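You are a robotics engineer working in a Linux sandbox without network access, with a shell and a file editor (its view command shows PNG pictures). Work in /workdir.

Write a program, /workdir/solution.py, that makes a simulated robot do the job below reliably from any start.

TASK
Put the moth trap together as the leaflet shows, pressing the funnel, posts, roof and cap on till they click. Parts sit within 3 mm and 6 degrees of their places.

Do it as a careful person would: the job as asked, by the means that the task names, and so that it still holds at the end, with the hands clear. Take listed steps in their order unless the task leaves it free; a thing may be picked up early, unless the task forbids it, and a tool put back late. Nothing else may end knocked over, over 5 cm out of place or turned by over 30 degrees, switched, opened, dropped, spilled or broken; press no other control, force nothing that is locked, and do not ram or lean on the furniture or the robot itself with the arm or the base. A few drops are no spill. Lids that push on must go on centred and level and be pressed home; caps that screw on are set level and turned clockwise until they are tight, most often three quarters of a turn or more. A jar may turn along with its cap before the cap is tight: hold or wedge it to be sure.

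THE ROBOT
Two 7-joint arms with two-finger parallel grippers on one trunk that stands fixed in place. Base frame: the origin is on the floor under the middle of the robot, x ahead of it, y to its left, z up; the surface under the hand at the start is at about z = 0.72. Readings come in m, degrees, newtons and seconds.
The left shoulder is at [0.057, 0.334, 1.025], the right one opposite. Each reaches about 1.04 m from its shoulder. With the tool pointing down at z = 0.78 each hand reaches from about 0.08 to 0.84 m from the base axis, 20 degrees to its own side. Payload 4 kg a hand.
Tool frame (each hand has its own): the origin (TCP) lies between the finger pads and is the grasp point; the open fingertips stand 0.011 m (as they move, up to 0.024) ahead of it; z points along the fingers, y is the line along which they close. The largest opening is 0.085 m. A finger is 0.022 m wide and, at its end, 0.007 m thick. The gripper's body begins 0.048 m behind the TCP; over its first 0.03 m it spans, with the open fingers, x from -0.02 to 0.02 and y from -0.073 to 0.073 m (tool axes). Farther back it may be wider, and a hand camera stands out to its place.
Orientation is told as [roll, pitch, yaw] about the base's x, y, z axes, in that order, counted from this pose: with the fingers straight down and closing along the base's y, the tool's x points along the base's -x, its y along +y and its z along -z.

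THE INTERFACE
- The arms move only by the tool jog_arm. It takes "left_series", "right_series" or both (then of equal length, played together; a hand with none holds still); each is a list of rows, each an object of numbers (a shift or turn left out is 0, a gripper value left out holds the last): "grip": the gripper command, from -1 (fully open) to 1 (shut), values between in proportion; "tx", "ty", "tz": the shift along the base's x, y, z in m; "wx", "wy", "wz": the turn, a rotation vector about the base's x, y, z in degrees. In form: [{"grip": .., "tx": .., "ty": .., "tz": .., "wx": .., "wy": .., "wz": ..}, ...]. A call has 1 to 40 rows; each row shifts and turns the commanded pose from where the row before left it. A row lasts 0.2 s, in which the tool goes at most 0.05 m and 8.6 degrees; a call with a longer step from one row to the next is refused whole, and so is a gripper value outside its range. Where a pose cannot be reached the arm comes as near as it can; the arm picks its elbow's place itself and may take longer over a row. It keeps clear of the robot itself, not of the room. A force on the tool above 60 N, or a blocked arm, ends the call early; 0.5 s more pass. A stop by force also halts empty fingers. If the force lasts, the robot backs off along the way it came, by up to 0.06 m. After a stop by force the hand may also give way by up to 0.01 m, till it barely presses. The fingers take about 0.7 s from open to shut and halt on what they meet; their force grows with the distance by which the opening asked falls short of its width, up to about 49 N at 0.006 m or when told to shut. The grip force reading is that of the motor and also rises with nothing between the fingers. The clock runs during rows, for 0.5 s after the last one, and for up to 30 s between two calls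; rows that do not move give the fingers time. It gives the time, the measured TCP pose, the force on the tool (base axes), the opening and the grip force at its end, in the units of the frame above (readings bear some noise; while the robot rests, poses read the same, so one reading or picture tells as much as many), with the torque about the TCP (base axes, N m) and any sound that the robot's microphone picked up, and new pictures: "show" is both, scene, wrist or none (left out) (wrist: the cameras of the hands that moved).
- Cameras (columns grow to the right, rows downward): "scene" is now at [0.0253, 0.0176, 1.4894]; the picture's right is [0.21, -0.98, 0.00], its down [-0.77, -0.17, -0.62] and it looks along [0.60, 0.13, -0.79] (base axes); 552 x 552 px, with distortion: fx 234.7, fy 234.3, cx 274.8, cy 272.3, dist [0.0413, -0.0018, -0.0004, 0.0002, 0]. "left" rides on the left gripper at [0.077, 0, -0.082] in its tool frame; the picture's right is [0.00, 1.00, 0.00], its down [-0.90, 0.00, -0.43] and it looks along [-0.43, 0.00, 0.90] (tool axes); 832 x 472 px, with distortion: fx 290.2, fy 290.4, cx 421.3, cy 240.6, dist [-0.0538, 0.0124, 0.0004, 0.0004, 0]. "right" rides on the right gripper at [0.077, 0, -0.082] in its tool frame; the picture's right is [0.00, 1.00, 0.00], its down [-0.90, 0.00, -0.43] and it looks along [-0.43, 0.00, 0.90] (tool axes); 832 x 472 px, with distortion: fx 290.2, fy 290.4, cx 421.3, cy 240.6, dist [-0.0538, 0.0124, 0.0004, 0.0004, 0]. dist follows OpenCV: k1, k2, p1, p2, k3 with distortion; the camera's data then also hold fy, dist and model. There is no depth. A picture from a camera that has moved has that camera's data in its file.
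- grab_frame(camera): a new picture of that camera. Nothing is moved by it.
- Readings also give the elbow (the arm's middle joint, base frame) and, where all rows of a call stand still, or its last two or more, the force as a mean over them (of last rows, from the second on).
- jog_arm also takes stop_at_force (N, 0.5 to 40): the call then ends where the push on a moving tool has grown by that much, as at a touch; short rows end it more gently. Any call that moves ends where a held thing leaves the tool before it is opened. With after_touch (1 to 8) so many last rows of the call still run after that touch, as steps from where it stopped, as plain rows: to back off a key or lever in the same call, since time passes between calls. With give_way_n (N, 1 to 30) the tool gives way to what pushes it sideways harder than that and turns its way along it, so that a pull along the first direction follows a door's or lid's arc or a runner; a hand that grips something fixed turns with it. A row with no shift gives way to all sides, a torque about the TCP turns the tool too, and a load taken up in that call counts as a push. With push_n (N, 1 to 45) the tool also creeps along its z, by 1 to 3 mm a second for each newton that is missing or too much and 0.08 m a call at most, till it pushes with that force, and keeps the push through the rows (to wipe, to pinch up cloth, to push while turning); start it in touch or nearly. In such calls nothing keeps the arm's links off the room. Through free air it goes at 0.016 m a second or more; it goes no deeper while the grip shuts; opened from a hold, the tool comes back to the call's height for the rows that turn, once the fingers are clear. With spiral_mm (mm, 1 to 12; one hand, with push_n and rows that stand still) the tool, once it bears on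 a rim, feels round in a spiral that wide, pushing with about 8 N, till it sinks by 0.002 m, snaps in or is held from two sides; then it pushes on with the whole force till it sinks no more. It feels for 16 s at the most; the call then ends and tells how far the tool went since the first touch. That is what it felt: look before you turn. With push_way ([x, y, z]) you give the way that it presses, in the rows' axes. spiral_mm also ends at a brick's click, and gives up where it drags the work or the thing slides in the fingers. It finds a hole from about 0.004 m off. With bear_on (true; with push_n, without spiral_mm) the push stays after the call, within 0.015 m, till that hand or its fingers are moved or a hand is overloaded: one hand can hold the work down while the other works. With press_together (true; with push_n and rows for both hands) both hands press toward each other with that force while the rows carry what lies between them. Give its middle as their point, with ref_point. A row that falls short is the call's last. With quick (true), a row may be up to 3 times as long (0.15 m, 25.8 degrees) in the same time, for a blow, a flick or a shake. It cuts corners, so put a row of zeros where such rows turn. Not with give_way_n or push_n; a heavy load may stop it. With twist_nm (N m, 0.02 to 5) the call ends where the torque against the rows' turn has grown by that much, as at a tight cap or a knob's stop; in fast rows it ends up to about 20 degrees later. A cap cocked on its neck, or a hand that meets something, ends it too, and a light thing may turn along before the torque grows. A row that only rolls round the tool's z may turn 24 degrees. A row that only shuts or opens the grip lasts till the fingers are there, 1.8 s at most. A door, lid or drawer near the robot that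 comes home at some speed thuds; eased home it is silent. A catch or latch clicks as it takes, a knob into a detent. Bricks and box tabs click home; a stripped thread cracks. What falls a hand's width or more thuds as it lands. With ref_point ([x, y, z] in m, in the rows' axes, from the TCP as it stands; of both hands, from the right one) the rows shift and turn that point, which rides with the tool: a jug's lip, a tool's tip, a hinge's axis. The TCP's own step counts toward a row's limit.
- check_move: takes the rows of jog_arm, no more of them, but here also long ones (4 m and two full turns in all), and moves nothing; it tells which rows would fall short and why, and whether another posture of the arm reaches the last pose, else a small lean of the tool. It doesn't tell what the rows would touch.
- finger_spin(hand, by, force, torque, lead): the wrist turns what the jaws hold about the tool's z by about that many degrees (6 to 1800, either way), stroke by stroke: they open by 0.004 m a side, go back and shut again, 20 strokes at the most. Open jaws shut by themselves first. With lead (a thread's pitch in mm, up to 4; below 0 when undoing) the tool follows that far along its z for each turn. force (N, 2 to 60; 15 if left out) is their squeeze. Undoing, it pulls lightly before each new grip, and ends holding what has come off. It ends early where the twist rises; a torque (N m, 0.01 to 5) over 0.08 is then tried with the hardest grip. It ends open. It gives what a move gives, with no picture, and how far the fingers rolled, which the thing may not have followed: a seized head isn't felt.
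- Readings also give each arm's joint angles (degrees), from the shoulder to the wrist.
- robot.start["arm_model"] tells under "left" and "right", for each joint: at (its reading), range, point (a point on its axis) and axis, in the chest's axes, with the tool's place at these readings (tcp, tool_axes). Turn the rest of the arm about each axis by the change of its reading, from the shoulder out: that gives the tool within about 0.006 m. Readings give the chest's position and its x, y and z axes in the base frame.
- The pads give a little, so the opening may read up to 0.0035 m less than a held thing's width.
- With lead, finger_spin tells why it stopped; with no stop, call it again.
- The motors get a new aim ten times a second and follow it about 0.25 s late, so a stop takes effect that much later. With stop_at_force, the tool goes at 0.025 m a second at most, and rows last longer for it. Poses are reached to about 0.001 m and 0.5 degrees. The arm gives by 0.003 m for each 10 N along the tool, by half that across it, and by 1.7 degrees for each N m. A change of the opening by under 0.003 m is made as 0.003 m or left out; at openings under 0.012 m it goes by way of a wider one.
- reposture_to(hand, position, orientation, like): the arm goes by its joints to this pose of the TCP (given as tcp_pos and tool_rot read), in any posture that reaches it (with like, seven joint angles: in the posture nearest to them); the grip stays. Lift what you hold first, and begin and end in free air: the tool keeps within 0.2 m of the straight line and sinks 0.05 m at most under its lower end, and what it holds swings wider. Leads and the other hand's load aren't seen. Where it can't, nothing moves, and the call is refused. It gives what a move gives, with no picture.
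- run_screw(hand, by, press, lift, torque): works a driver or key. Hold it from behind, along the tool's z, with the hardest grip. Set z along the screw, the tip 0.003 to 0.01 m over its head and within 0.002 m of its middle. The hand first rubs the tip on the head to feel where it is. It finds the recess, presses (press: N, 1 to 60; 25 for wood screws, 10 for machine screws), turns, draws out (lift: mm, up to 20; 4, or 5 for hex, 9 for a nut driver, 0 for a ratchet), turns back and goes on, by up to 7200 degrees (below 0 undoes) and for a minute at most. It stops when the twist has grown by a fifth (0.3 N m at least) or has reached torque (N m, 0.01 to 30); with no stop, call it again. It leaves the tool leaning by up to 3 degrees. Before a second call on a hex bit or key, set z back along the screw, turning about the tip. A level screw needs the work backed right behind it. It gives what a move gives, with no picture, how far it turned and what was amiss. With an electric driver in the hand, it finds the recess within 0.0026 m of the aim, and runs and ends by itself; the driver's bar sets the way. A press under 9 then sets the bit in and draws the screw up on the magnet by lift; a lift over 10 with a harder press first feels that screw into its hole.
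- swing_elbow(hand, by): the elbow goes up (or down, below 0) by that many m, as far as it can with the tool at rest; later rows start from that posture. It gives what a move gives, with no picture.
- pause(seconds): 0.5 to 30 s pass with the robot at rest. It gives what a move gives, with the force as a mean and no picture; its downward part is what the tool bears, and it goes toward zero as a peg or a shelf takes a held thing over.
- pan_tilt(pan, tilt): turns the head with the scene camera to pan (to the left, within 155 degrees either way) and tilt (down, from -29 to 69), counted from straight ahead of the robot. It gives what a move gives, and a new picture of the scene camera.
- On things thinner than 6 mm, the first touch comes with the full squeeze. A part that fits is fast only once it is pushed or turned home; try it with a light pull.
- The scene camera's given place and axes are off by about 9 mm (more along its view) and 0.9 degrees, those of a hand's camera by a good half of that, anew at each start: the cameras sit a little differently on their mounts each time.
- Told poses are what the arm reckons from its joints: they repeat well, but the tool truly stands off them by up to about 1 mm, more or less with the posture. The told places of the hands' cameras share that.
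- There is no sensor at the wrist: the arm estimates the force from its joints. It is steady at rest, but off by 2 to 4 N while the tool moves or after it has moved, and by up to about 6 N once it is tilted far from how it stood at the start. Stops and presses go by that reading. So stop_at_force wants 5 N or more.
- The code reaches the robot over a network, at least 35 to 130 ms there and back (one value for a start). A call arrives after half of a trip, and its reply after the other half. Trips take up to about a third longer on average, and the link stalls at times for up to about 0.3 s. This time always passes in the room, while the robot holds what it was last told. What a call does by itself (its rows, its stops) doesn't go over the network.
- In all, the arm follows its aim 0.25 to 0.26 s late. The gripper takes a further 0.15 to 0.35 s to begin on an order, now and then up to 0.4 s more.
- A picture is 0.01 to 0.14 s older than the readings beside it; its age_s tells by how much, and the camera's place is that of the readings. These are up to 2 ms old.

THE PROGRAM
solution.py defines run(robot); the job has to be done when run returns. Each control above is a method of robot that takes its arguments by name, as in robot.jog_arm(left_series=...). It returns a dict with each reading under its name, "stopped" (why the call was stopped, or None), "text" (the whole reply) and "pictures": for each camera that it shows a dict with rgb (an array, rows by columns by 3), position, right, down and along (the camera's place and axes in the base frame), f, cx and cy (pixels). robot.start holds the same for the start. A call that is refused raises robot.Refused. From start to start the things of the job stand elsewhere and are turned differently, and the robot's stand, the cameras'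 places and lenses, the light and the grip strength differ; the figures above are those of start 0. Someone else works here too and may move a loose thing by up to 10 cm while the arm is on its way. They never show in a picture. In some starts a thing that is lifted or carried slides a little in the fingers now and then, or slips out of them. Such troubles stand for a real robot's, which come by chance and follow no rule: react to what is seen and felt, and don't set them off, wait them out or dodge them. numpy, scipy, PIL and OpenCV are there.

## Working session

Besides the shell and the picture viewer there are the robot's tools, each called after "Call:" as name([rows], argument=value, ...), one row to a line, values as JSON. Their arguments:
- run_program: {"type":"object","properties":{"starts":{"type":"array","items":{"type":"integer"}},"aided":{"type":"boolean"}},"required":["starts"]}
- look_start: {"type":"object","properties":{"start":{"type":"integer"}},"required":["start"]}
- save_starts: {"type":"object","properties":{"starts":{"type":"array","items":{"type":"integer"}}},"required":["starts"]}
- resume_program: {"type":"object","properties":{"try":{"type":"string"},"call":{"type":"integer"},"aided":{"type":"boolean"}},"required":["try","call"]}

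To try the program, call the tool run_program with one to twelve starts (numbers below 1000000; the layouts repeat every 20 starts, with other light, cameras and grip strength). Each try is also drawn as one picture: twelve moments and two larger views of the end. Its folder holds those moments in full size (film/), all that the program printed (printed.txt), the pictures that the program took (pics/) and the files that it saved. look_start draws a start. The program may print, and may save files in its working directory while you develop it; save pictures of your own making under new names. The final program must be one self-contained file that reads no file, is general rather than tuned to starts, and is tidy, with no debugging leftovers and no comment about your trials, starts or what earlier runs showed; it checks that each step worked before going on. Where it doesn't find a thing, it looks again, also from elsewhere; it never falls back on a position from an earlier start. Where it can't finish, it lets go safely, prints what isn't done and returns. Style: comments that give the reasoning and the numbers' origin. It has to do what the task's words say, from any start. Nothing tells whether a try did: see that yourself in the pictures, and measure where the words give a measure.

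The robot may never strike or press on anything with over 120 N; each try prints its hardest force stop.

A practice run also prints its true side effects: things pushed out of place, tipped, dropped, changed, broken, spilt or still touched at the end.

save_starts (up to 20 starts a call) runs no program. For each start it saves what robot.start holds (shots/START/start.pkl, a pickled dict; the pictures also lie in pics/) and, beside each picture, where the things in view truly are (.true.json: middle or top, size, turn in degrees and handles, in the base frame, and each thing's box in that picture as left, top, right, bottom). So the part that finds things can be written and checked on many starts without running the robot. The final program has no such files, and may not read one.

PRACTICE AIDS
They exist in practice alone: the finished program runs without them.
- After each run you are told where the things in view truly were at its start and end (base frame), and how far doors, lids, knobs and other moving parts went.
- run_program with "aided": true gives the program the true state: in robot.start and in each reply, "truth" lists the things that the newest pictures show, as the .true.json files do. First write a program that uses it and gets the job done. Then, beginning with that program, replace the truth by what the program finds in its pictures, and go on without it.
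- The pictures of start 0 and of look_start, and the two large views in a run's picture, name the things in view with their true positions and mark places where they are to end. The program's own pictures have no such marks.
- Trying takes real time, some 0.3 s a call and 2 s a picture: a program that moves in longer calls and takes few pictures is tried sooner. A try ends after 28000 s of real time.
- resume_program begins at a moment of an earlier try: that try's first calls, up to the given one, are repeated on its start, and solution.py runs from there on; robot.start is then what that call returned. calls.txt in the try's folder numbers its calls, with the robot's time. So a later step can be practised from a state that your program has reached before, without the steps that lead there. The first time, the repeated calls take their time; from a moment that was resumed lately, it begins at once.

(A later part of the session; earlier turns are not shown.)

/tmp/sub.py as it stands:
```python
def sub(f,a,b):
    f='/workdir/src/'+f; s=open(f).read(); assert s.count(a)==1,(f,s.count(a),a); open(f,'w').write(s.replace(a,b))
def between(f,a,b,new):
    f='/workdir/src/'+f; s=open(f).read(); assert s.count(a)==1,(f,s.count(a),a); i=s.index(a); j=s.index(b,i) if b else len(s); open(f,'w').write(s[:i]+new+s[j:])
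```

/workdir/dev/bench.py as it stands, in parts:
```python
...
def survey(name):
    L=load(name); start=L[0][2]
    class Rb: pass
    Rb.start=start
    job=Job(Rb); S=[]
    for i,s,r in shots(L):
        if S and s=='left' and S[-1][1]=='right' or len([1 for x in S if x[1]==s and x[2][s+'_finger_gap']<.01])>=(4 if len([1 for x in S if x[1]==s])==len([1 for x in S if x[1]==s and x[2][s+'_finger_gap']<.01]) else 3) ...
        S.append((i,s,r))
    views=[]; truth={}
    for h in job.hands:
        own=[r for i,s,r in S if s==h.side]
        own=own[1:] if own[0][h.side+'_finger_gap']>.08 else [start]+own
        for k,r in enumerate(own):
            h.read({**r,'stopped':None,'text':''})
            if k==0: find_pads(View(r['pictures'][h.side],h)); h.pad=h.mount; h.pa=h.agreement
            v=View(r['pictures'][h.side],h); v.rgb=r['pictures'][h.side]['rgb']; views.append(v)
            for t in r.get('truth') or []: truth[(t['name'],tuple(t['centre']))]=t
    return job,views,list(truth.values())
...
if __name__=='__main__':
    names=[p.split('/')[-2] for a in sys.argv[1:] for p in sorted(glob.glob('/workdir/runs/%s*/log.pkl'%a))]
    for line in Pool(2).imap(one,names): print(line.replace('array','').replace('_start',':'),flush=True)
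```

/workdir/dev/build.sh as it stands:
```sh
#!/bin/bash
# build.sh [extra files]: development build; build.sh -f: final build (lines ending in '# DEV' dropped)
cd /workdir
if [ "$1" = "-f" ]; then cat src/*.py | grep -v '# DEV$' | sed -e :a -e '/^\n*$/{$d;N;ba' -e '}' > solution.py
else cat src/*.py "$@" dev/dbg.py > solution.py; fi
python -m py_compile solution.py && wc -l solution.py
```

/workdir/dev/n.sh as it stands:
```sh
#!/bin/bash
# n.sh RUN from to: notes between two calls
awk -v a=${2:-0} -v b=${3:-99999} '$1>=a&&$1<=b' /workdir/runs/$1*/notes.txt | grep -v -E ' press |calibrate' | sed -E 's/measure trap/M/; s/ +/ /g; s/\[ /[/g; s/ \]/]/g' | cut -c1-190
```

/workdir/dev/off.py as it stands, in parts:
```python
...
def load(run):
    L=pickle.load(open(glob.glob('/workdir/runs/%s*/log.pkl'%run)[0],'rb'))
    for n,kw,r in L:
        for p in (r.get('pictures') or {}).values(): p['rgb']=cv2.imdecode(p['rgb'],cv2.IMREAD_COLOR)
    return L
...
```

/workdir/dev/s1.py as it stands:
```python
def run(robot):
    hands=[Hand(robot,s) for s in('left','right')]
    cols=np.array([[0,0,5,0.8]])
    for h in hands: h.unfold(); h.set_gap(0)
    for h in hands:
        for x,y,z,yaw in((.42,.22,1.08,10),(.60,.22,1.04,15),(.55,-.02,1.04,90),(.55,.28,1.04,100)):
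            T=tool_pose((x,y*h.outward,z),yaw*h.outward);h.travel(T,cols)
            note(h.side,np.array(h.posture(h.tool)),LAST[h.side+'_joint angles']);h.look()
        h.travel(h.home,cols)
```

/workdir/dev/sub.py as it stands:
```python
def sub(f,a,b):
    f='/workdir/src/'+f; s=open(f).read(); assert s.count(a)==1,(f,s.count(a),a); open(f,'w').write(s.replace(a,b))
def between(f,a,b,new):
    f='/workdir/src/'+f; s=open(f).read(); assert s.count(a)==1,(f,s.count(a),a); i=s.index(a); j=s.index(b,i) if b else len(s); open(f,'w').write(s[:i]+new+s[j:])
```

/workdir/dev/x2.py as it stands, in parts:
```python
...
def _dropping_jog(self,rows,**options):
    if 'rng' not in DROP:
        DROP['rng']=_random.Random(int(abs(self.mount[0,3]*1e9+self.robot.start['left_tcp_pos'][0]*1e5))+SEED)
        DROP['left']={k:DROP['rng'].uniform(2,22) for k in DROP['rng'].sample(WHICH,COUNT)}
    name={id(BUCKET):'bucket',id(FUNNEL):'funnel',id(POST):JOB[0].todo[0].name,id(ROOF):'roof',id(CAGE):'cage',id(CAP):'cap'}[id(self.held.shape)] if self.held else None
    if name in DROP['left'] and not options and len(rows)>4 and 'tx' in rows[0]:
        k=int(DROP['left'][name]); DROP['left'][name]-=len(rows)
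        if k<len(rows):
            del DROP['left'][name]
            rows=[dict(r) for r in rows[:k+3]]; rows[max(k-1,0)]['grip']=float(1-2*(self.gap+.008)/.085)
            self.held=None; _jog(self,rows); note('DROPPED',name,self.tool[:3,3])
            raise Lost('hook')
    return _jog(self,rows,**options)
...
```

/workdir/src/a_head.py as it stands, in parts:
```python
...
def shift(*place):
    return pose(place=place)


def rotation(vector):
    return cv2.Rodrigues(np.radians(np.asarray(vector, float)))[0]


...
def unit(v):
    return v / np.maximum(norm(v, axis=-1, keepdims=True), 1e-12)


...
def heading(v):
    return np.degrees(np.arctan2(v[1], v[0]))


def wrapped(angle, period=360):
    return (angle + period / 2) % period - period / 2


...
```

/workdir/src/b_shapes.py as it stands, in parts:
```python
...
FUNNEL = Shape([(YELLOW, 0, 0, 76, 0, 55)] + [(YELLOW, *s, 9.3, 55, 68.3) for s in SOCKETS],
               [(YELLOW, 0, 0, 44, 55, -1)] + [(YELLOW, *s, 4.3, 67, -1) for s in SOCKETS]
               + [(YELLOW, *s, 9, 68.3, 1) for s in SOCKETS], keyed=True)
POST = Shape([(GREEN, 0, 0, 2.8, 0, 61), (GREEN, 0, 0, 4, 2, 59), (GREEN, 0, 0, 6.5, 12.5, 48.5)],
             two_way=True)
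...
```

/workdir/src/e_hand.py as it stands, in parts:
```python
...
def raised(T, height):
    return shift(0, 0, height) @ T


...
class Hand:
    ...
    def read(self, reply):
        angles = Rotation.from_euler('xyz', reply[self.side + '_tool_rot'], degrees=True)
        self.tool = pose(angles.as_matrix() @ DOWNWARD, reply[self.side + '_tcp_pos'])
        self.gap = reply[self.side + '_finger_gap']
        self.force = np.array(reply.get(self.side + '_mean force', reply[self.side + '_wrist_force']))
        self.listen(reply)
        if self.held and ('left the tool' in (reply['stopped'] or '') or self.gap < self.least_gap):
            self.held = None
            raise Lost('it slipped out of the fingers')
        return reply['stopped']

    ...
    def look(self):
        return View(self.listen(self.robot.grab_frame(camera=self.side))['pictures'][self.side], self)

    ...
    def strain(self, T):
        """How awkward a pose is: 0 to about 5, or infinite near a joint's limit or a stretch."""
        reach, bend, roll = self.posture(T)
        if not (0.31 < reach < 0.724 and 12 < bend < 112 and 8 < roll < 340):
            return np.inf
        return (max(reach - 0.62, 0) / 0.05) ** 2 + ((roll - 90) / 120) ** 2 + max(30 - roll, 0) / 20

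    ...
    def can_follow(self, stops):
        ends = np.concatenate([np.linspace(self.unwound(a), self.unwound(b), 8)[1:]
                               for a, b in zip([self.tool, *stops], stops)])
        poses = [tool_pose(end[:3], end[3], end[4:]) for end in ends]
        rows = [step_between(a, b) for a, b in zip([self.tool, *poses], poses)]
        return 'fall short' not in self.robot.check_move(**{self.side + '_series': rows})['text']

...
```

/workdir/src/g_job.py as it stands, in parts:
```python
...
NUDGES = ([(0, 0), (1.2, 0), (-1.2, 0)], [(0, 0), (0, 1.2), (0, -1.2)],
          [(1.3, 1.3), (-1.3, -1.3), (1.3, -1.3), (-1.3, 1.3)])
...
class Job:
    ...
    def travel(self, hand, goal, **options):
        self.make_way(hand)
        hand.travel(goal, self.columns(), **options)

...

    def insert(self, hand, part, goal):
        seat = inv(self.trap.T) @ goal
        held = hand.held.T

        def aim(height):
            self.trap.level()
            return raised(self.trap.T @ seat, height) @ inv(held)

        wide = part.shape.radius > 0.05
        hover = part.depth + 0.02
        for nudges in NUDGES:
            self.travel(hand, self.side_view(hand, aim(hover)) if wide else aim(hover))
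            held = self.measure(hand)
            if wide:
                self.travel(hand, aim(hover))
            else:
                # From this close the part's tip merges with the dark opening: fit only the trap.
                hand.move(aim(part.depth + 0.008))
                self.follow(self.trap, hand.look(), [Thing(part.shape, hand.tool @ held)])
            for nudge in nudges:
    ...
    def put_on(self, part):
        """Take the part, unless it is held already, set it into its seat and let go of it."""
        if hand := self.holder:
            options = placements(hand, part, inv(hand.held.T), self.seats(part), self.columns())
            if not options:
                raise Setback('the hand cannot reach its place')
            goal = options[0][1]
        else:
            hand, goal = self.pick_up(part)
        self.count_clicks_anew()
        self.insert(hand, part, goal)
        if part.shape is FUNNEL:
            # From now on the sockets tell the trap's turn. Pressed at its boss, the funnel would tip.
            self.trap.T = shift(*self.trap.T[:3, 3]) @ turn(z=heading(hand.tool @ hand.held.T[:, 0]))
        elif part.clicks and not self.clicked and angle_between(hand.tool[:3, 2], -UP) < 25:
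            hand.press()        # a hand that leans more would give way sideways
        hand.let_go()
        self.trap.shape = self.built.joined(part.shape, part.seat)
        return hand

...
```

```bash
cd /workdir && export OMP_NUM_THREADS=1 OPENBLAS_NUM_THREADS=1; cat > /tmp/e.py <<'E'
exec(open('dev/sub.py').read())
sub('g_job.py',"    def insert(self, hand, part, goal):",'''    def skirt_funnel(self, hand, hover):
        """Whatever falls into the funnel is lost in the bucket, so a post goes round the outside."""
        out = (hover[:3, 3] - self.trap.middle) * (1, 1, 0)
        sweep = wrapped(heading(hand.tool[:3, 3] - self.trap.middle) - heading(out))
        for angle in np.sign(sweep) * np.arange(45, abs(sweep), 45)[::-1]:
            stop = shift(*rotation([0, 0, angle]) @ unit(out) * (FUNNEL.radius + 0.025) - out) @ hover
            if hand.strain(raised(stop, 0.05)) < np.inf:
                self.travel(hand, stop)

    def insert(self, hand, part, goal):''')
sub('g_job.py',"""        for nudges in NUDGES:
""","""        if part.shape is POST:
            self.skirt_funnel(hand, aim(hover))
        for nudges in NUDGES:
""")
E
python /tmp/e.py; dev/build.sh; cp -r src /tmp/src_ctx6
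```

```text
1651 solution.py
```

Call:
run_program(starts=[102,103,104,105,106,107,108,109,110,111,112,113])

```text
start 102: the program ran to its end; ended at 398 s after 253 calls; force stops 0; side effects: none; picture: runs/032_start102/film.png
truly, at the start (base frame, m): trap bucket middle [0.456, 0.029, 0.77], turned 160.0 degrees; lure cage middle [0.785, 0.421, 0.756], turned 72.0 degrees; trap funnel middle [0.492, 0.249, 0.754], turned -8.0 degrees; trap post middle [0.508, -0.163, 0.758], turned -71.0 degrees; trap post middle [0.524, -0.21, 0.758], turned -71.0 degrees; trap post middle [0.54, -0.258, 0.758], turned -71.0 degrees; trap roof middle [0.725, -0.233, 0.733], turned 71.0 degrees; cage cap middle [0.634, 0.479, 0.728], turned -21.0 degrees; cage stand middle [0.54, 0.43, 0.733], turned -90.0 degrees; post rack middle [0.524, -0.21, 0.73], turned -71.0 degrees; leaflet middle [0.867, 0.137, 0.853], turned -86.0 degrees
truly, at the end (base frame, m): trap bucket middle [0.457, 0.029, 0.77], turned 160.0 degrees; lure cage middle [0.457, 0.029, 0.924], turned -18.0 degrees; trap funnel middle [0.457, 0.029, 0.845], turned 1.0 degrees; trap post middle [0.508, 0.0, 0.897], turned -55.0 degrees; trap post middle [0.456, 0.088, 0.897], turned -40.0 degrees; trap post middle [0.406, -0.001, 0.897], turned -41.0 degrees; trap roof middle [0.457, 0.029, 0.928], turned 121.0 degrees; cage cap middle [0.457, 0.029, 0.962], turned -81.0 degrees; cage stand middle [0.54, 0.43, 0.733], turned -90.0 degrees; post rack middle [0.524, -0.21, 0.73], turned -71.0 degrees
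The moth trap is put together.
calls 254 cpu 33

start 103: the program ran to its end; ended at 498 s after 283 calls; force stops 0; side effects: none; picture: runs/032_start103/film.png
truly, at the start (base frame, m): trap bucket middle [0.428, -0.122, 0.77], turned 108.0 degrees; lure cage middle [0.664, -0.001, 0.756], turned 171.0 degrees; trap funnel middle [0.567, 0.153, 0.754], turned 93.0 degrees; trap post middle [0.43, -0.298, 0.758], turned -74.0 degrees; trap post middle [0.444, -0.346, 0.758], turned -74.0 degrees; trap post middle [0.457, -0.395, 0.758], turned -74.0 degrees; trap roof middle [0.676, -0.326, 0.733], turned -90.0 degrees; cage cap middle [0.425, 0.016, 0.728], turned -180.0 degrees; post rack middle [0.444, -0.346, 0.73], turned -74.0 degrees; cage stand middle [0.54, 0.28, 0.733], turned -90.0 degrees
truly, at the end (base frame, m): trap bucket middle [0.427, -0.122, 0.77], turned 109.0 degrees; lure cage middle [0.426, -0.122, 0.924], turned 180.0 degrees; trap funnel middle [0.427, -0.122, 0.845], turned 45.0 degrees; trap roof middle [0.427, -0.122, 0.928], turned -74.0 degrees; cage cap middle [0.426, -0.122, 0.962], turned -179.0 degrees; post rack middle [0.444, -0.346, 0.73], turned -74.0 degrees; cage stand middle [0.54, 0.28, 0.733], turned -90.0 degrees
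lure cage: it slipped out of the fingers
The moth trap is put together.
calls 284 cpu 84

start 104: the program ran to its end; ended at 891 s after 476 calls; force stops 0; side effects: none; picture: runs/032_start104/film.png
truly, at the start (base frame, m): trap bucket middle [0.693, 0.06, 0.77], turned -173.0 degrees; lure cage middle [0.772, 0.485, 0.756], turned -168.0 degrees; trap funnel middle [0.688, 0.258, 0.754], turned 4.0 degrees; trap post middle [0.647, -0.085, 0.758], turned -106.0 degrees; trap post middle [0.634, -0.133, 0.758], turned -106.0 degrees; trap post middle [0.621, -0.181, 0.758], turned -106.0 degrees; trap roof middle [0.879, -0.245, 0.733], turned 6.0 degrees; cage cap middle [0.585, 0.451, 0.728], turned -155.0 degrees; post rack middle [0.634, -0.133, 0.73], turned -106.0 degrees
truly, at the end (base frame, m): trap bucket middle [0.468, -0.002, 0.77], turned -173.0 degrees; lure cage middle [0.468, -0.002, 0.924], turned 73.0 degrees; trap funnel middle [0.468, -0.002, 0.845], turned -74.0 degrees; trap post middle [0.525, 0.014, 0.897], turned -106.0 degrees; trap post middle [0.426, 0.039, 0.897], turned -15.0 degrees; trap post middle [0.454, -0.059, 0.897], turned -90.0 degrees; trap roof middle [0.468, -0.002, 0.928], turned 46.0 degrees; cage cap middle [0.468, -0.002, 0.962], turned 146.0 degrees
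bucket: it is not where it was
post 2: it slipped out of the fingers
post 3: it did not click
The moth trap is put together.
calls 477 cpu 165

start 105: the program ran to its end; ended at 529 s after 311 calls; force stops 0; side effects: none; picture: runs/032_start105/film.png
truly, at the start (base frame, m): trap bucket middle [0.586, -0.123, 0.77], turned 94.0 degrees; lure cage middle [0.734, 0.29, 0.756], turned -145.0 degrees; trap funnel middle [0.586, 0.128, 0.754], turned -88.0 degrees; trap post middle [0.416, -0.172, 0.758], turned -112.0 degrees; trap post middle [0.398, -0.218, 0.758], turned -112.0 degrees; trap post middle [0.379, -0.265, 0.758], turned -112.0 degrees; trap roof middle [0.644, -0.424, 0.733], turned -172.0 degrees; cage cap middle [0.368, -0.013, 0.728], turned -2.0 degrees; post rack middle [0.398, -0.218, 0.73], turned -112.0 degrees; cage stand middle [0.54, 0.28, 0.733], turned -90.0 degrees; leaflet middle [0.909, -0.025, 0.853], turned -94.0 degrees
truly, at the end (base frame, m): trap bucket middle [0.378, 0.13, 0.77], turned 111.0 degrees; lure cage middle [0.378, 0.13, 0.924], turned -141.0 degrees; trap funnel middle [0.378, 0.13, 0.845], turned -71.0 degrees; trap post middle [0.434, 0.149, 0.897], turned -77.0 degrees; trap post middle [0.367, 0.072, 0.897], turned -78.0 degrees; trap post middle [0.333, 0.168, 0.897], turned -63.0 degrees; trap roof middle [0.378, 0.13, 0.928], turned -71.0 degrees; cage cap middle [0.378, 0.13, 0.962], turned 2.0 degrees; post rack middle [0.397, -0.218, 0.73], turned -112.0 degrees; cage stand middle [0.54, 0.28, 0.733], turned -90.0 degrees
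bucket: the cameras could not be checked against the parts
bucket: the cameras could not be checked against the parts
The moth trap is put together.
calls 312 cpu 97

start 106: the program ran to its end; ended at 417 s after 268 calls; force stops 0; side effects: none; picture: runs/032_start106/film.png
truly, at the start (base frame, m): trap bucket middle [0.499, 0.044, 0.77], turned 96.0 degrees; lure cage middle [0.647, 0.3, 0.756], turned -156.0 degrees; trap funnel middle [0.424, 0.302, 0.754], turned 163.0 degrees; trap post middle [0.58, -0.086, 0.758], turned -85.0 degrees; trap post middle [0.584, -0.136, 0.758], turned -85.0 degrees; trap post middle [0.589, -0.186, 0.758], turned -85.0 degrees; trap roof middle [0.842, -0.191, 0.733], turned 177.0 degrees; cage cap middle [0.721, 0.388, 0.728], turned -26.0 degrees; post rack middle [0.584, -0.136, 0.73], turned -85.0 degrees
truly, at the end (base frame, m): trap bucket middle [0.499, 0.043, 0.77], turned 94.0 degrees; lure cage middle [0.498, 0.043, 0.924], turned 173.0 degrees; trap funnel middle [0.499, 0.043, 0.845], turned 119.0 degrees; trap post middle [0.447, 0.014, 0.897], turned -43.0 degrees; trap post middle [0.55, 0.013, 0.897], turned -73.0 degrees; trap post middle [0.499, 0.102, 0.897], turned -59.0 degrees; trap roof middle [0.499, 0.043, 0.928], turned -121.0 degrees; cage cap middle [0.498, 0.043, 0.962], turned -27.0 degrees; cage stand middle [0.54, 0.48, 0.733], turned -90.0 degrees
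The moth trap is put together.
calls 269 cpu 34

start 107: the program ran to its end; ended at 419 s after 258 calls; force stops 0; side effects: none; picture: runs/032_start107/film.png
truly, at the start (base frame, m): trap bucket middle [0.722, 0.054, 0.77], turned 145.0 degrees; lure cage middle [0.74, 0.303, 0.756], turned 128.0 degrees; trap funnel middle [0.445, 0.075, 0.754], turned 50.0 degrees; trap post middle [0.633, -0.3, 0.758], turned -79.0 degrees; trap post middle [0.643, -0.349, 0.758], turned -79.0 degrees; trap post middle [0.653, -0.398, 0.758], turned -79.0 degrees; trap roof middle [0.873, -0.393, 0.733], turned -7.0 degrees; cage cap middle [0.538, 0.317, 0.728], turned -130.0 degrees; post rack middle [0.643, -0.349, 0.73], turned -79.0 degrees; cage stand middle [0.64, 0.33, 0.733], turned -90.0 degrees
truly, at the end (base frame, m): trap bucket middle [0.378, -0.123, 0.77], turned 123.0 degrees; lure cage middle [0.377, -0.123, 0.924], turned 37.0 degrees; trap funnel middle [0.378, -0.123, 0.845], turned 40.0 degrees; trap post middle [0.358, -0.178, 0.897], turned -53.0 degrees; trap post middle [0.436, -0.112, 0.897], turned -53.0 degrees; trap post middle [0.34, -0.078, 0.897], turned -38.0 degrees; trap roof middle [0.378, -0.123, 0.928], turned 40.0 degrees; cage cap middle [0.377, -0.123, 0.962], turned -151.0 degrees
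The moth trap is put together.
calls 259 cpu 32

start 108: the program ran to its end; ended at 438 s after 274 calls; force stops 0; side effects: none; picture: runs/032_start108/film.png
truly, at the start (base frame, m): trap bucket middle [0.606, -0.063, 0.77], turned 14.0 degrees; lure cage middle [0.561, 0.128, 0.756], turned -147.0 degrees; trap funnel middle [0.718, 0.189, 0.754], turned -11.0 degrees; trap post middle [0.605, -0.231, 0.758], turned -94.0 degrees; trap post middle [0.601, -0.281, 0.758], turned -94.0 degrees; trap post middle [0.597, -0.331, 0.758], turned -94.0 degrees; trap roof middle [0.797, -0.309, 0.733], turned -91.0 degrees; cage cap middle [0.558, 0.249, 0.728], turned 143.0 degrees; post rack middle [0.601, -0.281, 0.73], turned -94.0 degrees; cage stand middle [0.64, 0.38, 0.733], turned -90.0 degrees; leaflet middle [0.943, 0.115, 0.853], turned -89.0 degrees
truly, at the end (base frame, m): trap bucket middle [0.459, -0.008, 0.77], turned 16.0 degrees; lure cage middle [0.459, -0.008, 0.924], turned 154.0 degrees; trap funnel middle [0.459, -0.008, 0.845], turned -75.0 degrees; trap post middle [0.417, 0.034, 0.897], turned -64.0 degrees; trap post middle [0.516, 0.008, 0.897], turned -64.0 degrees; trap post middle [0.445, -0.065, 0.897], turned -64.0 degrees; trap roof middle [0.459, -0.008, 0.928], turned -75.0 degrees; cage cap middle [0.459, -0.008, 0.962], turned 114.0 degrees; post rack middle [0.601, -0.281, 0.73], turned -95.0 degrees; cage stand middle [0.64, 0.38, 0.733], turned -90.0 degrees
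The moth trap is put together.
calls 275 cpu 36

start 109: the program ran to its end; ended at 591 s after 342 calls; force stops 0; side effects: none; picture: runs/032_start109/film.png
truly, at the start (base frame, m): trap bucket middle [0.701, 0.124, 0.77], turned 30.0 degrees; lure cage middle [0.521, 0.279, 0.756], turned -170.0 degrees; trap funnel middle [0.736, 0.344, 0.754], turned 10.0 degrees; trap post middle [0.556, -0.079, 0.758], turned -112.0 degrees; trap post middle [0.537, -0.126, 0.758], turned -112.0 degrees; trap post middle [0.518, -0.172, 0.758], turned -112.0 degrees; trap roof middle [0.725, -0.197, 0.733], turned 148.0 degrees; cage cap middle [0.775, 0.485, 0.728], turned -119.0 degrees; post rack middle [0.537, -0.126, 0.73], turned -112.0 degrees; cage stand middle [0.59, 0.48, 0.733], turned -90.0 degrees
truly, at the end (base frame, m): trap bucket middle [0.43, 0.036, 0.77], turned 9.0 degrees; lure cage middle [0.43, 0.037, 0.924], turned 155.0 degrees; trap funnel middle [0.43, 0.036, 0.845], turned -74.0 degrees; trap post middle [0.387, 0.078, 0.897], turned -56.0 degrees; trap post middle [0.415, -0.021, 0.897], turned -83.0 degrees; trap post middle [0.486, 0.052, 0.897], turned -82.0 degrees; trap roof middle [0.43, 0.036, 0.928], turned 166.0 degrees; cage cap middle [0.43, 0.037, 0.962], turned 122.0 degrees; cage stand middle [0.59, 0.48, 0.733], turned -90.0 degrees
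funnel: it slipped out of the fingers
roof: it slipped out of the fingers
The moth trap is put together.
calls 343 cpu 104

start 110: the program ran to its end; ended at 1010 s after 453 calls; force stops 0; side effects: none; picture: runs/032_start110/film.png
truly, at the start (base frame, m): trap bucket middle [0.613, -0.169, 0.77], turned -8.0 degrees; lure cage middle [0.844, 0.338, 0.756], turned 100.0 degrees; trap funnel middle [0.686, 0.153, 0.754], turned 4.0 degrees; trap post middle [0.517, -0.291, 0.758], turned -91.0 degrees; trap post middle [0.516, -0.341, 0.758], turned -91.0 degrees; trap post middle [0.515, -0.391, 0.758], turned -91.0 degrees; trap roof middle [0.704, -0.427, 0.733], turned -129.0 degrees; cage cap middle [0.653, -0.018, 0.728], turned 92.0 degrees; cage stand middle [0.64, 0.28, 0.733], turned -90.0 degrees; post rack middle [0.516, -0.341, 0.73], turned -91.0 degrees
truly, at the end (base frame, m): trap bucket middle [0.459, -0.009, 0.77], turned 13.0 degrees; lure cage middle [0.844, 0.338, 0.756], turned 100.0 degrees; trap funnel middle [0.459, -0.009, 0.845], turned -71.0 degrees; trap post middle [0.447, -0.067, 0.897], turned -73.0 degrees; trap post middle [0.414, 0.03, 0.897], turned -50.0 degrees; trap post middle [0.515, 0.01, 0.897], turned 154.0 degrees; trap roof middle [0.704, -0.427, 0.733], turned -129.0 degrees; cage cap middle [0.653, -0.018, 0.728], turned 92.0 degrees; post rack middle [0.516, -0.341, 0.73], turned -91.0 degrees; cage stand middle [0.64, 0.28, 0.733], turned -90.0 degrees
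post 1: it slipped out of the fingers
post 1: it is not where it was
post 1: it slipped out of the fingers
post 2: it slipped out of the fingers
post 2: it is not where it was
post 2: it slipped out of the fingers
post 3: it slipped out of the fingers
post 3: the bucket is not to be seen
post 3: the left arm did not get where it was sent (None)
post 3: the left arm did not get where it was sent (None)
post 3: the left arm did not get where it was sent (None)
post 3: the left arm did not get where it was sent (None)
post 3: the left arm did not get where it was sent (None)
post 3: the left arm did not get where it was sent (None)
Withdrawing: the left arm did not get where it was sent (None)
Not fitted: post 3, roof, lure cage, cap
calls 454 cpu 334

start 111: the program ran to its end; ended at 491 s after 307 calls; force stops 0; side effects: none; picture: runs/032_start111/film.png
truly, at the start (base frame, m): trap bucket middle [0.669, 0.081, 0.77], turned -70.0 degrees; lure cage middle [0.53, 0.107, 0.756], turned -121.0 degrees; trap funnel middle [0.384, 0.147, 0.754], turned 167.0 degrees; trap post middle [0.443, -0.073, 0.758], turned -81.0 degrees; trap post middle [0.451, -0.123, 0.758], turned -81.0 degrees; trap post middle [0.459, -0.172, 0.758], turned -81.0 degrees; trap roof middle [0.638, -0.164, 0.733], turned 34.0 degrees; cage cap middle [0.806, 0.467, 0.728], turned 38.0 degrees; cage stand middle [0.59, 0.38, 0.733], turned -90.0 degrees; post rack middle [0.451, -0.123, 0.73], turned -81.0 degrees
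truly, at the end (base frame, m): trap bucket middle [0.591, 0.011, 0.77], turned -70.0 degrees; lure cage middle [0.591, 0.011, 0.924], turned -92.0 degrees; trap funnel middle [0.591, 0.011, 0.845], turned 179.0 degrees; trap post middle [0.541, 0.042, 0.897], turned -68.0 degrees; trap post middle [0.59, -0.048, 0.897], turned -68.0 degrees; trap roof middle [0.591, 0.011, 0.928], turned 59.0 degrees; cage cap middle [0.591, 0.011, 0.962], turned 37.0 degrees; cage stand middle [0.59, 0.38, 0.733], turned -90.0 degrees
post 3: it does not sit in its place
The moth trap is put together.
calls 308 cpu 59

start 112: the program ran to its end; ended at 493 s after 287 calls; force stops 0; side effects: none; picture: runs/032_start112/film.png
truly, at the start (base frame, m): trap bucket middle [0.555, -0.086, 0.77], turned 32.0 degrees; lure cage middle [0.419, 0.316, 0.756], turned -82.0 degrees; trap funnel middle [0.445, 0.131, 0.754], turned -72.0 degrees; trap post middle [0.53, -0.267, 0.758], turned -113.0 degrees; trap post middle [0.51, -0.313, 0.758], turned -113.0 degrees; trap post middle [0.49, -0.359, 0.758], turned -113.0 degrees; trap roof middle [0.701, -0.399, 0.733], turned 4.0 degrees; cage cap middle [0.649, 0.312, 0.728], turned 75.0 degrees; post rack middle [0.51, -0.313, 0.73], turned -113.0 degrees; cage stand middle [0.54, 0.28, 0.733], turned -90.0 degrees
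truly, at the end (base frame, m): trap bucket middle [0.389, -0.08, 0.77], turned 11.0 degrees; lure cage middle [0.388, -0.081, 0.924], turned -129.0 degrees; trap funnel middle [0.389, -0.08, 0.845], turned -81.0 degrees; trap post middle [0.447, -0.071, 0.897], turned -90.0 degrees; trap post middle [0.351, -0.035, 0.897], turned -72.0 degrees; trap post middle [0.368, -0.136, 0.897], turned -73.0 degrees; trap roof middle [0.389, -0.08, 0.928], turned 40.0 degrees; cage cap middle [0.388, -0.081, 0.962], turned 25.0 degrees; post rack middle [0.51, -0.313, 0.73], turned -113.0 degrees; cage stand middle [0.54, 0.28, 0.733], turned -90.0 degrees
bucket: it is not where it was
The moth trap is put together.
calls 288 cpu 71

start 113: the program ran to its end; ended at 538 s after 323 calls; force stops 0; side effects: none; picture: runs/032_start113/film.png
truly, at the start (base frame, m): trap bucket middle [0.574, -0.082, 0.77], turned 132.0 degrees; lure cage middle [0.761, 0.297, 0.756], turned 155.0 degrees; trap funnel middle [0.596, 0.153, 0.754], turned -96.0 degrees; trap post middle [0.485, -0.294, 0.758], turned -113.0 degrees; trap post middle [0.466, -0.34, 0.758], turned -113.0 degrees; trap post middle [0.446, -0.386, 0.758], turned -113.0 degrees; trap roof middle [0.639, -0.316, 0.733], turned 4.0 degrees; cage cap middle [0.471, 0.297, 0.728], turned 0.0 degrees; post rack middle [0.466, -0.34, 0.73], turned -113.0 degrees; cage stand middle [0.54, 0.28, 0.733], turned -90.0 degrees
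truly, at the end (base frame, m): trap bucket middle [0.574, -0.082, 0.77], turned 132.0 degrees; lure cage middle [0.761, 0.297, 0.756], turned 155.0 degrees; trap funnel middle [0.596, 0.153, 0.754], turned -96.0 degrees; trap post middle [0.485, -0.294, 0.758], turned -113.0 degrees; trap post middle [0.466, -0.34, 0.758], turned -113.0 degrees; trap post middle [0.446, -0.386, 0.758], turned -113.0 degrees; trap roof middle [0.639, -0.316, 0.733], turned 4.0 degrees; cage cap middle [0.471, 0.297, 0.728], turned 0.0 degrees; post rack middle [0.466, -0.34, 0.73], turned -113.0 degrees; cage stand middle [0.54, 0.28, 0.733], turned -90.0 degrees
The right arm stays in the posture it has: it found no way there; nothing moved
bucket: the right arm did not get where it was sent (None)
bucket: the right arm did not get where it was sent (None)
bucket: the right arm did not get where it was sent (None)
bucket: the right arm did not get where it was sent (None)
bucket: the right arm did not get where it was sent (None)
bucket: the right arm did not get where it was sent (None)
bucket: the right arm did not get where it was sent (None)
bucket: the right arm did not get where it was sent (None)
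funnel: the right arm did not get where it was sent (None)
funnel: the right arm did not get where it was sent (None)
funnel: the right arm did not get where it was sent (None)
funnel: the right arm did not get where it was sent (None)
funnel: the right arm did not get where it was sent (None)
funnel: the right arm did not get where it was sent (None)
funnel: the right arm did not get where it was sent (None)
funnel: the left arm did not get where it was sent (None)
Withdrawing: the left arm did not get where it was sent (stopped in row 14 (left hand): the arm was blocked; the commanded pose is now the measured one)
Not fitted: funnel, post 1, post 2, post 3, roof, lure cage, cap
calls 324 cpu 12
```

```bash
cd /workdir; cat > dev/calls.py <<'E'
"""calls.py RUN a b SIDE: short list of calls with pose and joints"""
import pickle,glob,sys,numpy as np
L=pickle.load(open(glob.glob('/workdir/runs/%s*/log.pkl'%sys.argv[1])[0],'rb')); a,b=int(sys.argv[2]),int(sys.argv[3]); h=sys.argv[4]
for i,(n,kw,r) in enumerate(L):
    if a<=i<=b and n!='grab_frame' and (n=='start' or h+'_series' in kw or kw.get('hand')==h):
        if 'refused' in r: print(i,n,r['refused']); continue
        if n=='check_move': print(i,n,r['text'][:160].replace('\n',' ')); continue
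        rows=kw.get(h+'_series',[])
        extra=[l[:140] for l in r.get('text','').splitlines() if 'short' in l or 'heard' in l or 'not reach' in l]
        print(i,n[:4],len(rows),r[h+'_tcp_pos'],r[h+'_tool_rot'],r[h+'_finger_gap'],np.round(r[h+'_joint angles']).astype(int).tolist(),(r.get('stopped') or '')[:70],*extra)
E
python dev/calls.py 032_start113 0 16 right; python dev/calls.py 032_start113 0 3 left; python - <<'E'
import pickle,glob
L=pickle.load(open('/workdir/runs/032_start113/log.pkl','rb'))
print([ (j['at'],j['range']) for j in L[0][2]['arm_model']['right']['joints']] if 'joints' in L[0][2]['arm_model']['right'] else L[0][2]['arm_model']['right'])
for f in sorted(glob.glob('/workdir/runs/032*/log.pkl')):
    L=pickle.load(open(f,'rb')); print(f[-11:-8],[round(x) for x in L[0][2]['right_joint angles']],[round(x) for x in L[0][2]['left_joint angles']],[round(x) for x in L[2][2].get('right_joint angles',[])],[round(x) for x in L[1][2].get('left_joint angles',[])])
E
```

```text
0 star 0 [0.4954, -0.3848, 1.0151] [0.0, -0.1, 0.0] 0.0851 [40, 36, 80, 90, -36, 84, -137] 
2 reposture_to it found no way there; nothing moved
3 jog_ 16 [0.3303, -0.43, 1.0501] [0.1, -0.1, -54.7] 0.0851 [52, 39, 121, 109, -33, 93, -160] 
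0 star 0 [0.5268, 0.1327, 1.0063] [0.0, 0.0, 0.0] 0.0851 [2, 34, -37, 75, 20, 78, 142] 
1 repo 0 [0.3304, 0.4303, 1.0504] [-0.1, -0.1, 54.7] 0.0851 [-67, -1, -45, 107, -1, 74, 148] 
{'at': [39.62, 36.06, 80.26, 90.33, -35.76, 83.91, -137.28], 'range': [[-175.0, 175.0], [-126.0, 126.0], [-175.0, 175.0], [2.0, 145.0], [-175.0, 175.0], [-117.0, 117.0], [-175.0, 175.0]], 'point': [[0.06, -0.33, -0.1284], [0.0634, -0.3341, 0.0], [0.1629, -0.2601, 0.1701], [0.2615, -0.1771, 0.3365], [0.4171, -0.3135, 0.311], [0.4947, -0.3848, 0.3], [0.4952, -0.3847, 0.1325]], 'axis': [[0.0, 0.0, 1.0], [-0.6377, 0.7703, 0.0], [-0.4534, -0.3753, -0.8084], [0.5058, 0.6384, -0.5801], [-0.7312, 0.6741, 0.1042], [0.6779, 0.7351, 0.0014], [-0.0023, 0.0003, 1.0]], 'slides': [False, False, False, False, False, False, False], 'tcp': [0.4956, -0.3847, -0.0095], 'tool_axes': [[-1.0, -0.0007, -0.0023], [-0.0007, 1.0, -0.0003], [0.0023, -0.0003, -1.0]]}
102 [-27, 18, -65, 86, 17, 86, 143] [-16, 28, -50, 82, 21, 80, 146] [-67, -1, -45, 107, -1, 74, 147] [-62, -1, -40, 107, -1, 74, 148]
103 [30, 24, 56, 86, -20, 80, -153] [25, 20, -26, 85, 8, 77, 128] [-68, -1, -46, 107, -1, 74, 147] [-72, -1, -50, 107, -1, 74, 148]
104 [-21, 30, -56, 84, 25, 79, 144] [-7, 18, -24, 83, 7, 81, 163] [-66, -1, -44, 107, -1, 74, 148] [-66, -1, -43, 107, -1, 74, 148]
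105 [-40, 32, -66, 87, 30, 80, 151] [13, 36, -31, 60, 18, 88, 140] [-71, -1, -48, 107, -1, 74, 148] [-63, -1, -41, 107, -1, 74, 148]
106 [-27, 30, -64, 81, 26, 85, 144] [0, 17, -35, 82, 10, 84, 146] [-68, -1, -46, 107, -1, 74, 147] [-58, -2, -36, 107, -1, 74, 148]
107 [-43, 34, -83, 87, 34, 88, 140] [14, 22, -25, 82, 9, 78, 141] [-73, -1, -50, 107, -1, 74, 148] [-63, -1, -41, 107, -1, 74, 148]
108 [-37, 38, -80, 90, 38, 85, 135] [12, 37, -30, 69, 18, 78, 140] [-72, -1, -50, 107, -1, 74, 148] [-65, -1, -43, 107, -1, 74, 147]
109 [-1, 32, -40, 73, 20, 82, 142] [-9, 26, -38, 80, 16, 80, 151] [-68, -1, -46, 107, -1, 74, 148] [-64, -1, -42, 107, -1, 74, 148]
110 [35, 21, 61, 86, -18, 84, -154] [7, 34, -33, 71, 18, 80, 141] [-67, -1, -45, 107, -1, 74, 148] [-64, -1, -42, 107, -1, 74, 148]
111 [-25, 18, -62, 86, 16, 85, 142] [-5, 28, -36, 80, 16, 78, 148] [-64, -1, -42, 107, -1, 74, 148] [-66, -1, -43, 107, -1, 74, 147]
112 [122, -36, 83, 94, 36, 91, 140] [26, 21, -26, 86, 9, 76, 128] [-58, -1, -36, 107, -1, 74, 147] [-56, -1, -34, 107, -1, 74, 147]
113 [40, 36, 80, 90, -36, 84, -137] [2, 34, -37, 75, 20, 78, 142] [] [-67, -1, -45, 107, -1, 74, 148]
```

```bash
cd /workdir && dev/n.sh 032_start110 80 345 | grep -v -E "follow|found (roof|cap|lure)" | cut -c1-170
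```

```text
84 sits 0.01 0.34 0.89 291 clicked True
86 plan post 1 right 0.25 [0.52 -0.39 0.78 -90. -0.01 -0.02 0.] [0.45 -0.07 0.92 -55.46 -0.06 0.29 0.]
94 gripped 12.8 [-0.07 -0.05 1.68]
95 SETBACK post 1 it slipped out of the fingers
116 sits 0.0 0.08 0.0 0 clicked False
116 found trap [458.62 -9.51 720.11] -100.48 0.83 next is on False
116 found post 1 [517.03 -291.75 758.04 1. 0.85 157.51 0.] [516.17 -341.84 758.26 1. 0.81 143.77 0.] [518.4 -427.01 757.51 1. 0.55 23.53 0.]
117 plan post 1 right 0.0 [0.52 -0.43 0.78 -104.41 0.01 0.06 -0.] [0.45 -0.07 0.92 -55.48 -0.06 -0.05 0.]
120 SETBACK post 1 it is not where it was
141 sits 11.32 0.83 0.02 9 clicked False
141 found trap [458.3 -9.92 720.03] -100.53 0.83 next is on False
141 found post 1 [517.07 -292.41 757.42 1. 0.88 196.06 0.] [516.22 -342.28 757.72 1. 0.91 173.55 0.] [516.93 -443.34 732.49 0.39 0.93 164.28 1.]
142 plan post 1 right 0.54 [0.52 -0.34 0.78 -90.05 -0.06 -0.03 0.] [0.45 -0.07 0.92 -55.53 -0.06 0.11 0.]
154 gripped 12.8 [0.61 0.32 0.73]
155 SETBACK post 1 it slipped out of the fingers
175 sits 0.0 0.07 0.0 0 clicked False
175 found trap [458.19 -9.99 720.21] -100.5 0.89 next is on False
175 found post 1 [457.05 -300.02 726.56 0. 0.84 250.47 0.] [516.75 -292.16 758.14 1. 0.85 173.27 0.] [516.99 -441.24 735.01 0.39 0.93 119.73 1.]
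176 plan post 1 right 0.48 [0.52 -0.29 0.78 -90.1 -0.04 0.01 0.] [0.45 -0.07 0.92 -55.5 -0.07 -0.01 0.]
188 gripped 12.8 [0.41 0.27 0.97]
190 M [458.41 -9.6 720.18] [0.39 0.27 0.18] -100.47 0.89 290 held [-0.03 0.03 -0.35] [0.05 0.04 0.] 1.0 44
198 down 1.12 [-0.38 0.1 1.12] [-0.5 0. -0.1] (0, 0)
206 sits 0.76 0.64 1.0 54 clicked True
208 plan post 2 left 18.22 [0.44 -0.29 0.75 -34.5 -25.45 -37.04 0.] [0.51 0.03 0.92 94.19 -44.83 -3.18 0.]
216 gripped 12.4 [0.26 -0.54 0.55]
217 SETBACK post 2 it slipped out of the fingers
237 sits 0.0 0.04 0.0 0 clicked False
237 found trap [458.18 -9.65 719.99] -100.75 0.67 next is on False
237 found post 2 [502.95 -120.42 726.25 -0. 0.89 291.73 0.] [518.22 -427.21 757.47 1. 0.52 20.63 0.]
238 plan post 2 right 0.0 [0.52 -0.43 0.78 -104.86 0.01 0.08 -0.] [0.51 0.01 0.92 -55.75 -0.01 0.04 0.]
241 SETBACK post 2 it is not where it was
262 sits 1.63 0.96 0.0 1 clicked False
262 found trap [458.36 -9.63 719.92] -100.81 0.67 next is on False
262 found post 2 [503.17 -119.87 726.19 0. 0.86 297.27 0.] [517.03 -440.74 734.54 0.4 0.94 166.91 1.]
263 plan post 2 right 2.69 [0.52 -0.43 0.75 -96.18 10.97 -3.56 0.] [0.61 -0.18 0.74 -90. -12. -0. 0.]
275 gripped 12.4 [0.25 -0.2 0.15]
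281 plan post 2 left 18.21 [0.61 -0.17 0.75 90. -45. -0. 0.] [0.49 0.01 0.92 -10.8 -8.44 -44.17 0.]
289 gripped 12.8 [0.3 -0.16 0.07]
290 SETBACK post 2 it slipped out of the fingers
310 sits 0.0 0.05 0.0 0 clicked False
310 found trap [458.21 -9.61 719.78] -100.75 0.67 next is on False
310 found post 2 [622.58 -187.31 725.73 0. 0.9 475.33 0.] [503.28 -120.34 725.63 0. 0.91 314.5 0.]
312 plan post 2 left 19.14 [0.62 -0.17 0.75 102.81 -43.79 -9.96 0.] [0.49 0.01 0.92 -10.76 -8.37 -44.25 0.]
322 gripped 12.4 [-0.64 -0.07 0.35]
325 M [457.13 -8.91 719.62] [-0.64 0.77 -0.38] -100.99 0.77 214 held [-0.2 0.06 0.31] [0.03 -0.16 0.] 0.83 60
332 down 1.27 [0.24 -0.04 1.19] [1.3 1.7 3.2] (0, 0)
335 sits 2.04 0.8 0.89 56 clicked False
```

```bash
cd /workdir && dev/n.sh 032_start110 336 460 | grep -v -E "follow|found (roof|cap|lure)" | cut -c1-170;  python dev/calls.py 032_start110 352 452 left | cut -c1-200 | head -50; python dev/calls.py 032_start113 0 22 right | cut -c1-220
```

```text
348 sits 1.31 0.96 1.0 52 clicked True
350 plan post 3 right 8.85 [0.51 -0.12 0.75 -190.13 3.87 21.68 -0.] [0.61 -0.16 0.75 -90. -22. -0. 0.]
362 gripped 12.8 [0.24 -0.34 0.56]
367 plan post 3 right 18.51 [0.61 -0.19 0.75 -90. 45. -0. 0.] [0.39 0.03 0.92 3.67 2.7 -45.06 0.]
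379 gripped 12.4 [0.13 -0.7 -0.63]
380 SETBACK post 3 it slipped out of the fingers
400 SETBACK post 3 the bucket is not to be seen
420 sits 0.03 0.4 0.01 3 clicked False
420 found trap [459.24 -9.2 719.9] -101.32 0.79 next is on False
420 found post 3 [610.21 -163.07 726.18 0. 0.88 336.2 0.]
422 plan post 3 left 18.28 [0.61 -0.14 0.75 90.29 -44.96 -0.23 0.] [0.4 0.02 0.92 18.7 14.39 -42.66 0.]
434 gripped 12.8 [0.09 -0.04 0.28]
439 M [458.03 -8.92 719.8] [-0.64 0.19 -0.2] -101.35 0.82 387 held [-0.05 0.06 -0.] [-0.26 -0.08 0.] 0.81 58
443 down 0.04 [-0.22 0.08 0.11] [0.2 1.2 1.9] (0, 0)
446 sits 1.29 0.97 0.93 54 clicked False
448 SETBACK post 3 the left arm did not get where it was sent (None)
449 SETBACK post 3 the left arm did not get where it was sent (None)
450 SETBACK post 3 the left arm did not get where it was sent (None)
451 SETBACK post 3 the left arm did not get where it was sent (None)
452 SETBACK post 3 the left arm did not get where it was sent (None)
453 SETBACK post 3 the left arm did not get where it was sent (None)
381 jog_ 3 [0.3301, 0.4295, 1.0497] [0.1, -0.2, 55.2] 0.0 [-130, 2, -108, 106, 2, 74, 146] 
382 jog_ 9 [0.39, 0.3202, 1.0797] [-0.1, 0.4, 29.8] 0.0 [-126, -8, -116, 96, -8, 81, 161] 
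384 jog_ 9 [0.5706, 0.3001, 1.0397] [0.0, 0.0, 35.0] 0.0 [-151, -37, -124, 69, -30, 89, 166] 
386 jog_ 20 [0.5196, 0.0795, 1.0404] [0.1, -0.1, 109.9] 0.0 [-122, -45, -106, 65, -43, 97, 73] 
388 jog_ 10 [0.5194, 0.3007, 1.0403] [-0.1, -0.2, 119.8] 0.0 [-138, -38, -103, 80, -37, 90, 91] 
390 jog_ 18 [0.3307, 0.4302, 1.0498] [0.1, 0.3, 55.3] 0.0 [-122, 1, -100, 106, 0, 74, 147] 
401 jog_ 3 [0.3305, 0.4297, 1.0499] [-0.1, -0.4, 54.9] 0.0 [-121, 3, -102, 106, 3, 74, 144] 
402 jog_ 11 [0.3292, 0.1795, 1.0996] [0.0, 0.3, 45.1] 0.0 [-106, -1, -131, 96, -1, 84, 111] 
404 jog_ 9 [0.5103, 0.1612, 1.0605] [0.1, -0.3, 49.9] 0.0 [-135, -29, -133, 72, -21, 87, 129] 
406 jog_ 20 [0.4604, -0.0603, 1.0596] [-0.2, 0.1, 125.1] 0.0 [-115, -44, -120, 53, -37, 99, 34] 
408 jog_ 10 [0.4592, 0.1604, 1.0608] [-0.2, 0.2, 134.7] 0.0 [-117, -29, -110, 82, -27, 87, 51] 
410 jog_ 22 [0.3302, 0.4296, 1.0502] [0.3, 0.2, 55.5] 0.0 [-127, 1, -104, 106, 1, 74, 146] 
421 check_move every row is in reach
422 jog_ 1 [0.3302, 0.4295, 1.0502] [0.2, 0.2, 55.1] 0.0368 [-126, 1, -104, 106, 1, 74, 147] 
423 jog_ 29 [0.6102, -0.1443, 0.8261] [0.1, 44.6, 90.3] 0.0368 [-141, -63, -144, 69, -87, 69, 113] 
425 jog_ 5 [0.6092, -0.1442, 0.7629] [0.2, 45.0, 90.3] 0.0368 [-142, -69, -147, 69, -90, 66, 118] 
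427 jog_ 1 [0.6098, -0.1429, 0.764] [0.1, 45.0, 90.8] 0.0368 [-142, -69, -147, 69, -91, 66, 118] 
428 jog_ 1 [0.6096, -0.1441, 0.7637] [0.1, 45.0, 90.3] 0.0368 [-142, -69, -147, 69, -90, 66, 118] 
429 jog_ 1 [0.6099, -0.1427, 0.7635] [0.2, 45.0, 90.3] 0.0368 [-142, -69, -147, 69, -90, 66, 118] 
430 jog_ 1 [0.6092, -0.144, 0.7639] [-0.6, 45.1, 90.3] 0.0368 [-142, -69, -147, 70, -91, 65, 119] 
431 jog_ 1 [0.61, -0.1426, 0.7628] [0.2, 45.0, 90.3] 0.0368 [-142, -69, -147, 69, -90, 66, 118] 
432 jog_ 8 [0.6098, -0.1434, 0.7479] [0.2, 45.0, 90.3] 0.0368 [-142, -70, -147, 68, -92, 66, 120] 
433 jog_ 1 [0.6097, -0.1435, 0.7478] [0.1, 45.0, 90.3] 0.0128 [-142, -70, -147, 68, -92, 66, 120] 
434 jog_ 32 [0.491, -0.1053, 0.9479] [0.2, -45.1, 18.7] 0.0128 [-84, -86, -67, 78, -65, 76, 146] 
435 jog_ 9 [0.4132, -0.0988, 0.9474] [-0.3, -45.0, 18.8] 0.0128 [-85, -103, -37, 86, -84, 103, 152] 
436 jog_ 9 [0.3638, -0.0405, 0.9486] [-0.2, -45.0, 18.8] 0.0128 [-87, -109, -23, 101, -84, 115, 163] 
437 jog_ 6 [0.3947, 0.0234, 0.9478] [0.5, -44.9, 18.3] 0.0128 [-86, -107, -32, 111, -80, 105, 175] 
439 jog_ 1 [0.3947, 0.0231, 0.9371] [-0.6, -45.1, 19.0] 0.0128 [-87, -109, -30, 112, -82, 107, 174] 
441 jog_ 1 [0.3949, 0.0232, 0.9303] [-0.3, -44.6, 18.8] 0.0128 [-87, -110, -31, 112, -83, 107, 174] 
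442 jog_ 12 [0.3942, 0.0232, 0.9162] [-0.5, -45.1, 19.1] 0.0128 [-86, -112, -32, 113, -84, 106, 172] stopped in row 12 (left hand): the force on the tool changed by as muc
443 jog_ 1 [0.3943, 0.0232, 0.9163] [-0.2, -44.6, 18.8] 0.0372 [-86, -112, -32, 113, -84, 106, 172] 
444 jog_ 4 [0.3944, 0.023, 0.9647] [-0.2, -44.5, 18.9] 0.0372 [-85, -104, -32, 110, -79, 104, 175] 
446 check_move every row is in reach
447 jog_ 19 [0.3942, 0.0231, 0.9659] [-0.2, -44.6, 18.8] 0.0372 [-85, -104, -32, 110, -79, 104, 175]  left hand out of reach, approached as far as the arm can: row 1 (row 1: the arm would meet the rob
448 jog_ 21 [0.3943, 0.023, 0.9659] [-0.2, -44.6, 18.9] 0.0372 [-85, -104, -32, 110, -79, 104, 175]  left hand out of reach, approached as far as the arm can: row 1 (row 1: the arm would meet the robo
449 jog_ 21 [0.3943, 0.023, 0.9659] [-0.2, -44.6, 18.8] 0.0372 [-85, -104, -32, 110, -79, 104, 175]  left hand out of reach, approached as far as the arm can: row 1 (row 1: the arm would meet the robo
450 jog_ 21 [0.3943, 0.023, 0.9659] [-0.2, -44.6, 18.8] 0.0372 [-85, -104, -32, 110, -79, 104, 175]  left hand out of reach, approached as far as the arm can: row 1 (row 1: the arm would meet the robo
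451 jog_ 21 [0.3943, 0.023, 0.9659] [-0.2, -44.6, 18.8] 0.0372 [-85, -104, -32, 110, -79, 104, 175]  left hand out of reach, approached as far as the arm can: row 1 (row 1: the arm would meet the robo
452 jog_ 21 [0.3943, 0.023, 0.9659] [-0.2, -44.6, 18.8] 0.0372 [-85, -104, -32, 110, -79, 104, 175]  left hand out of reach, approached as far as the arm can: row 1 (row 1: the arm would meet the robo
0 star 0 [0.4954, -0.3848, 1.0151] [0.0, -0.1, 0.0] 0.0851 [40, 36, 80, 90, -36, 84, -137] 
2 reposture_to it found no way there; nothing moved
3 jog_ 16 [0.3303, -0.43, 1.0501] [0.1, -0.1, -54.7] 0.0851 [52, 39, 121, 109, -33, 93, -160] 
17 jog_ 3 [0.3292, -0.4297, 1.0501] [0.1, -0.1, -55.2] 0.0851 [52, 39, 121, 110, -33, 93, -160] 
18 jog_ 15 [0.4204, -0.2198, 1.0802] [-0.3, 0.0, -10.0] 0.0851 [72, 44, 111, 92, -42, 103, -156] 
19 jog_ 1 [0.4204, -0.22, 1.0803] [-0.3, 0.0, -10.0] 0.0851 [72, 44, 111, 92, -42, 103, -156] 
22 jog_ 9 [0.5997, -0.2002, 1.039] [0.0, 0.2, -15.1] 0.0851 [44, 54, 90, 60, -58, 107, -174] 
```

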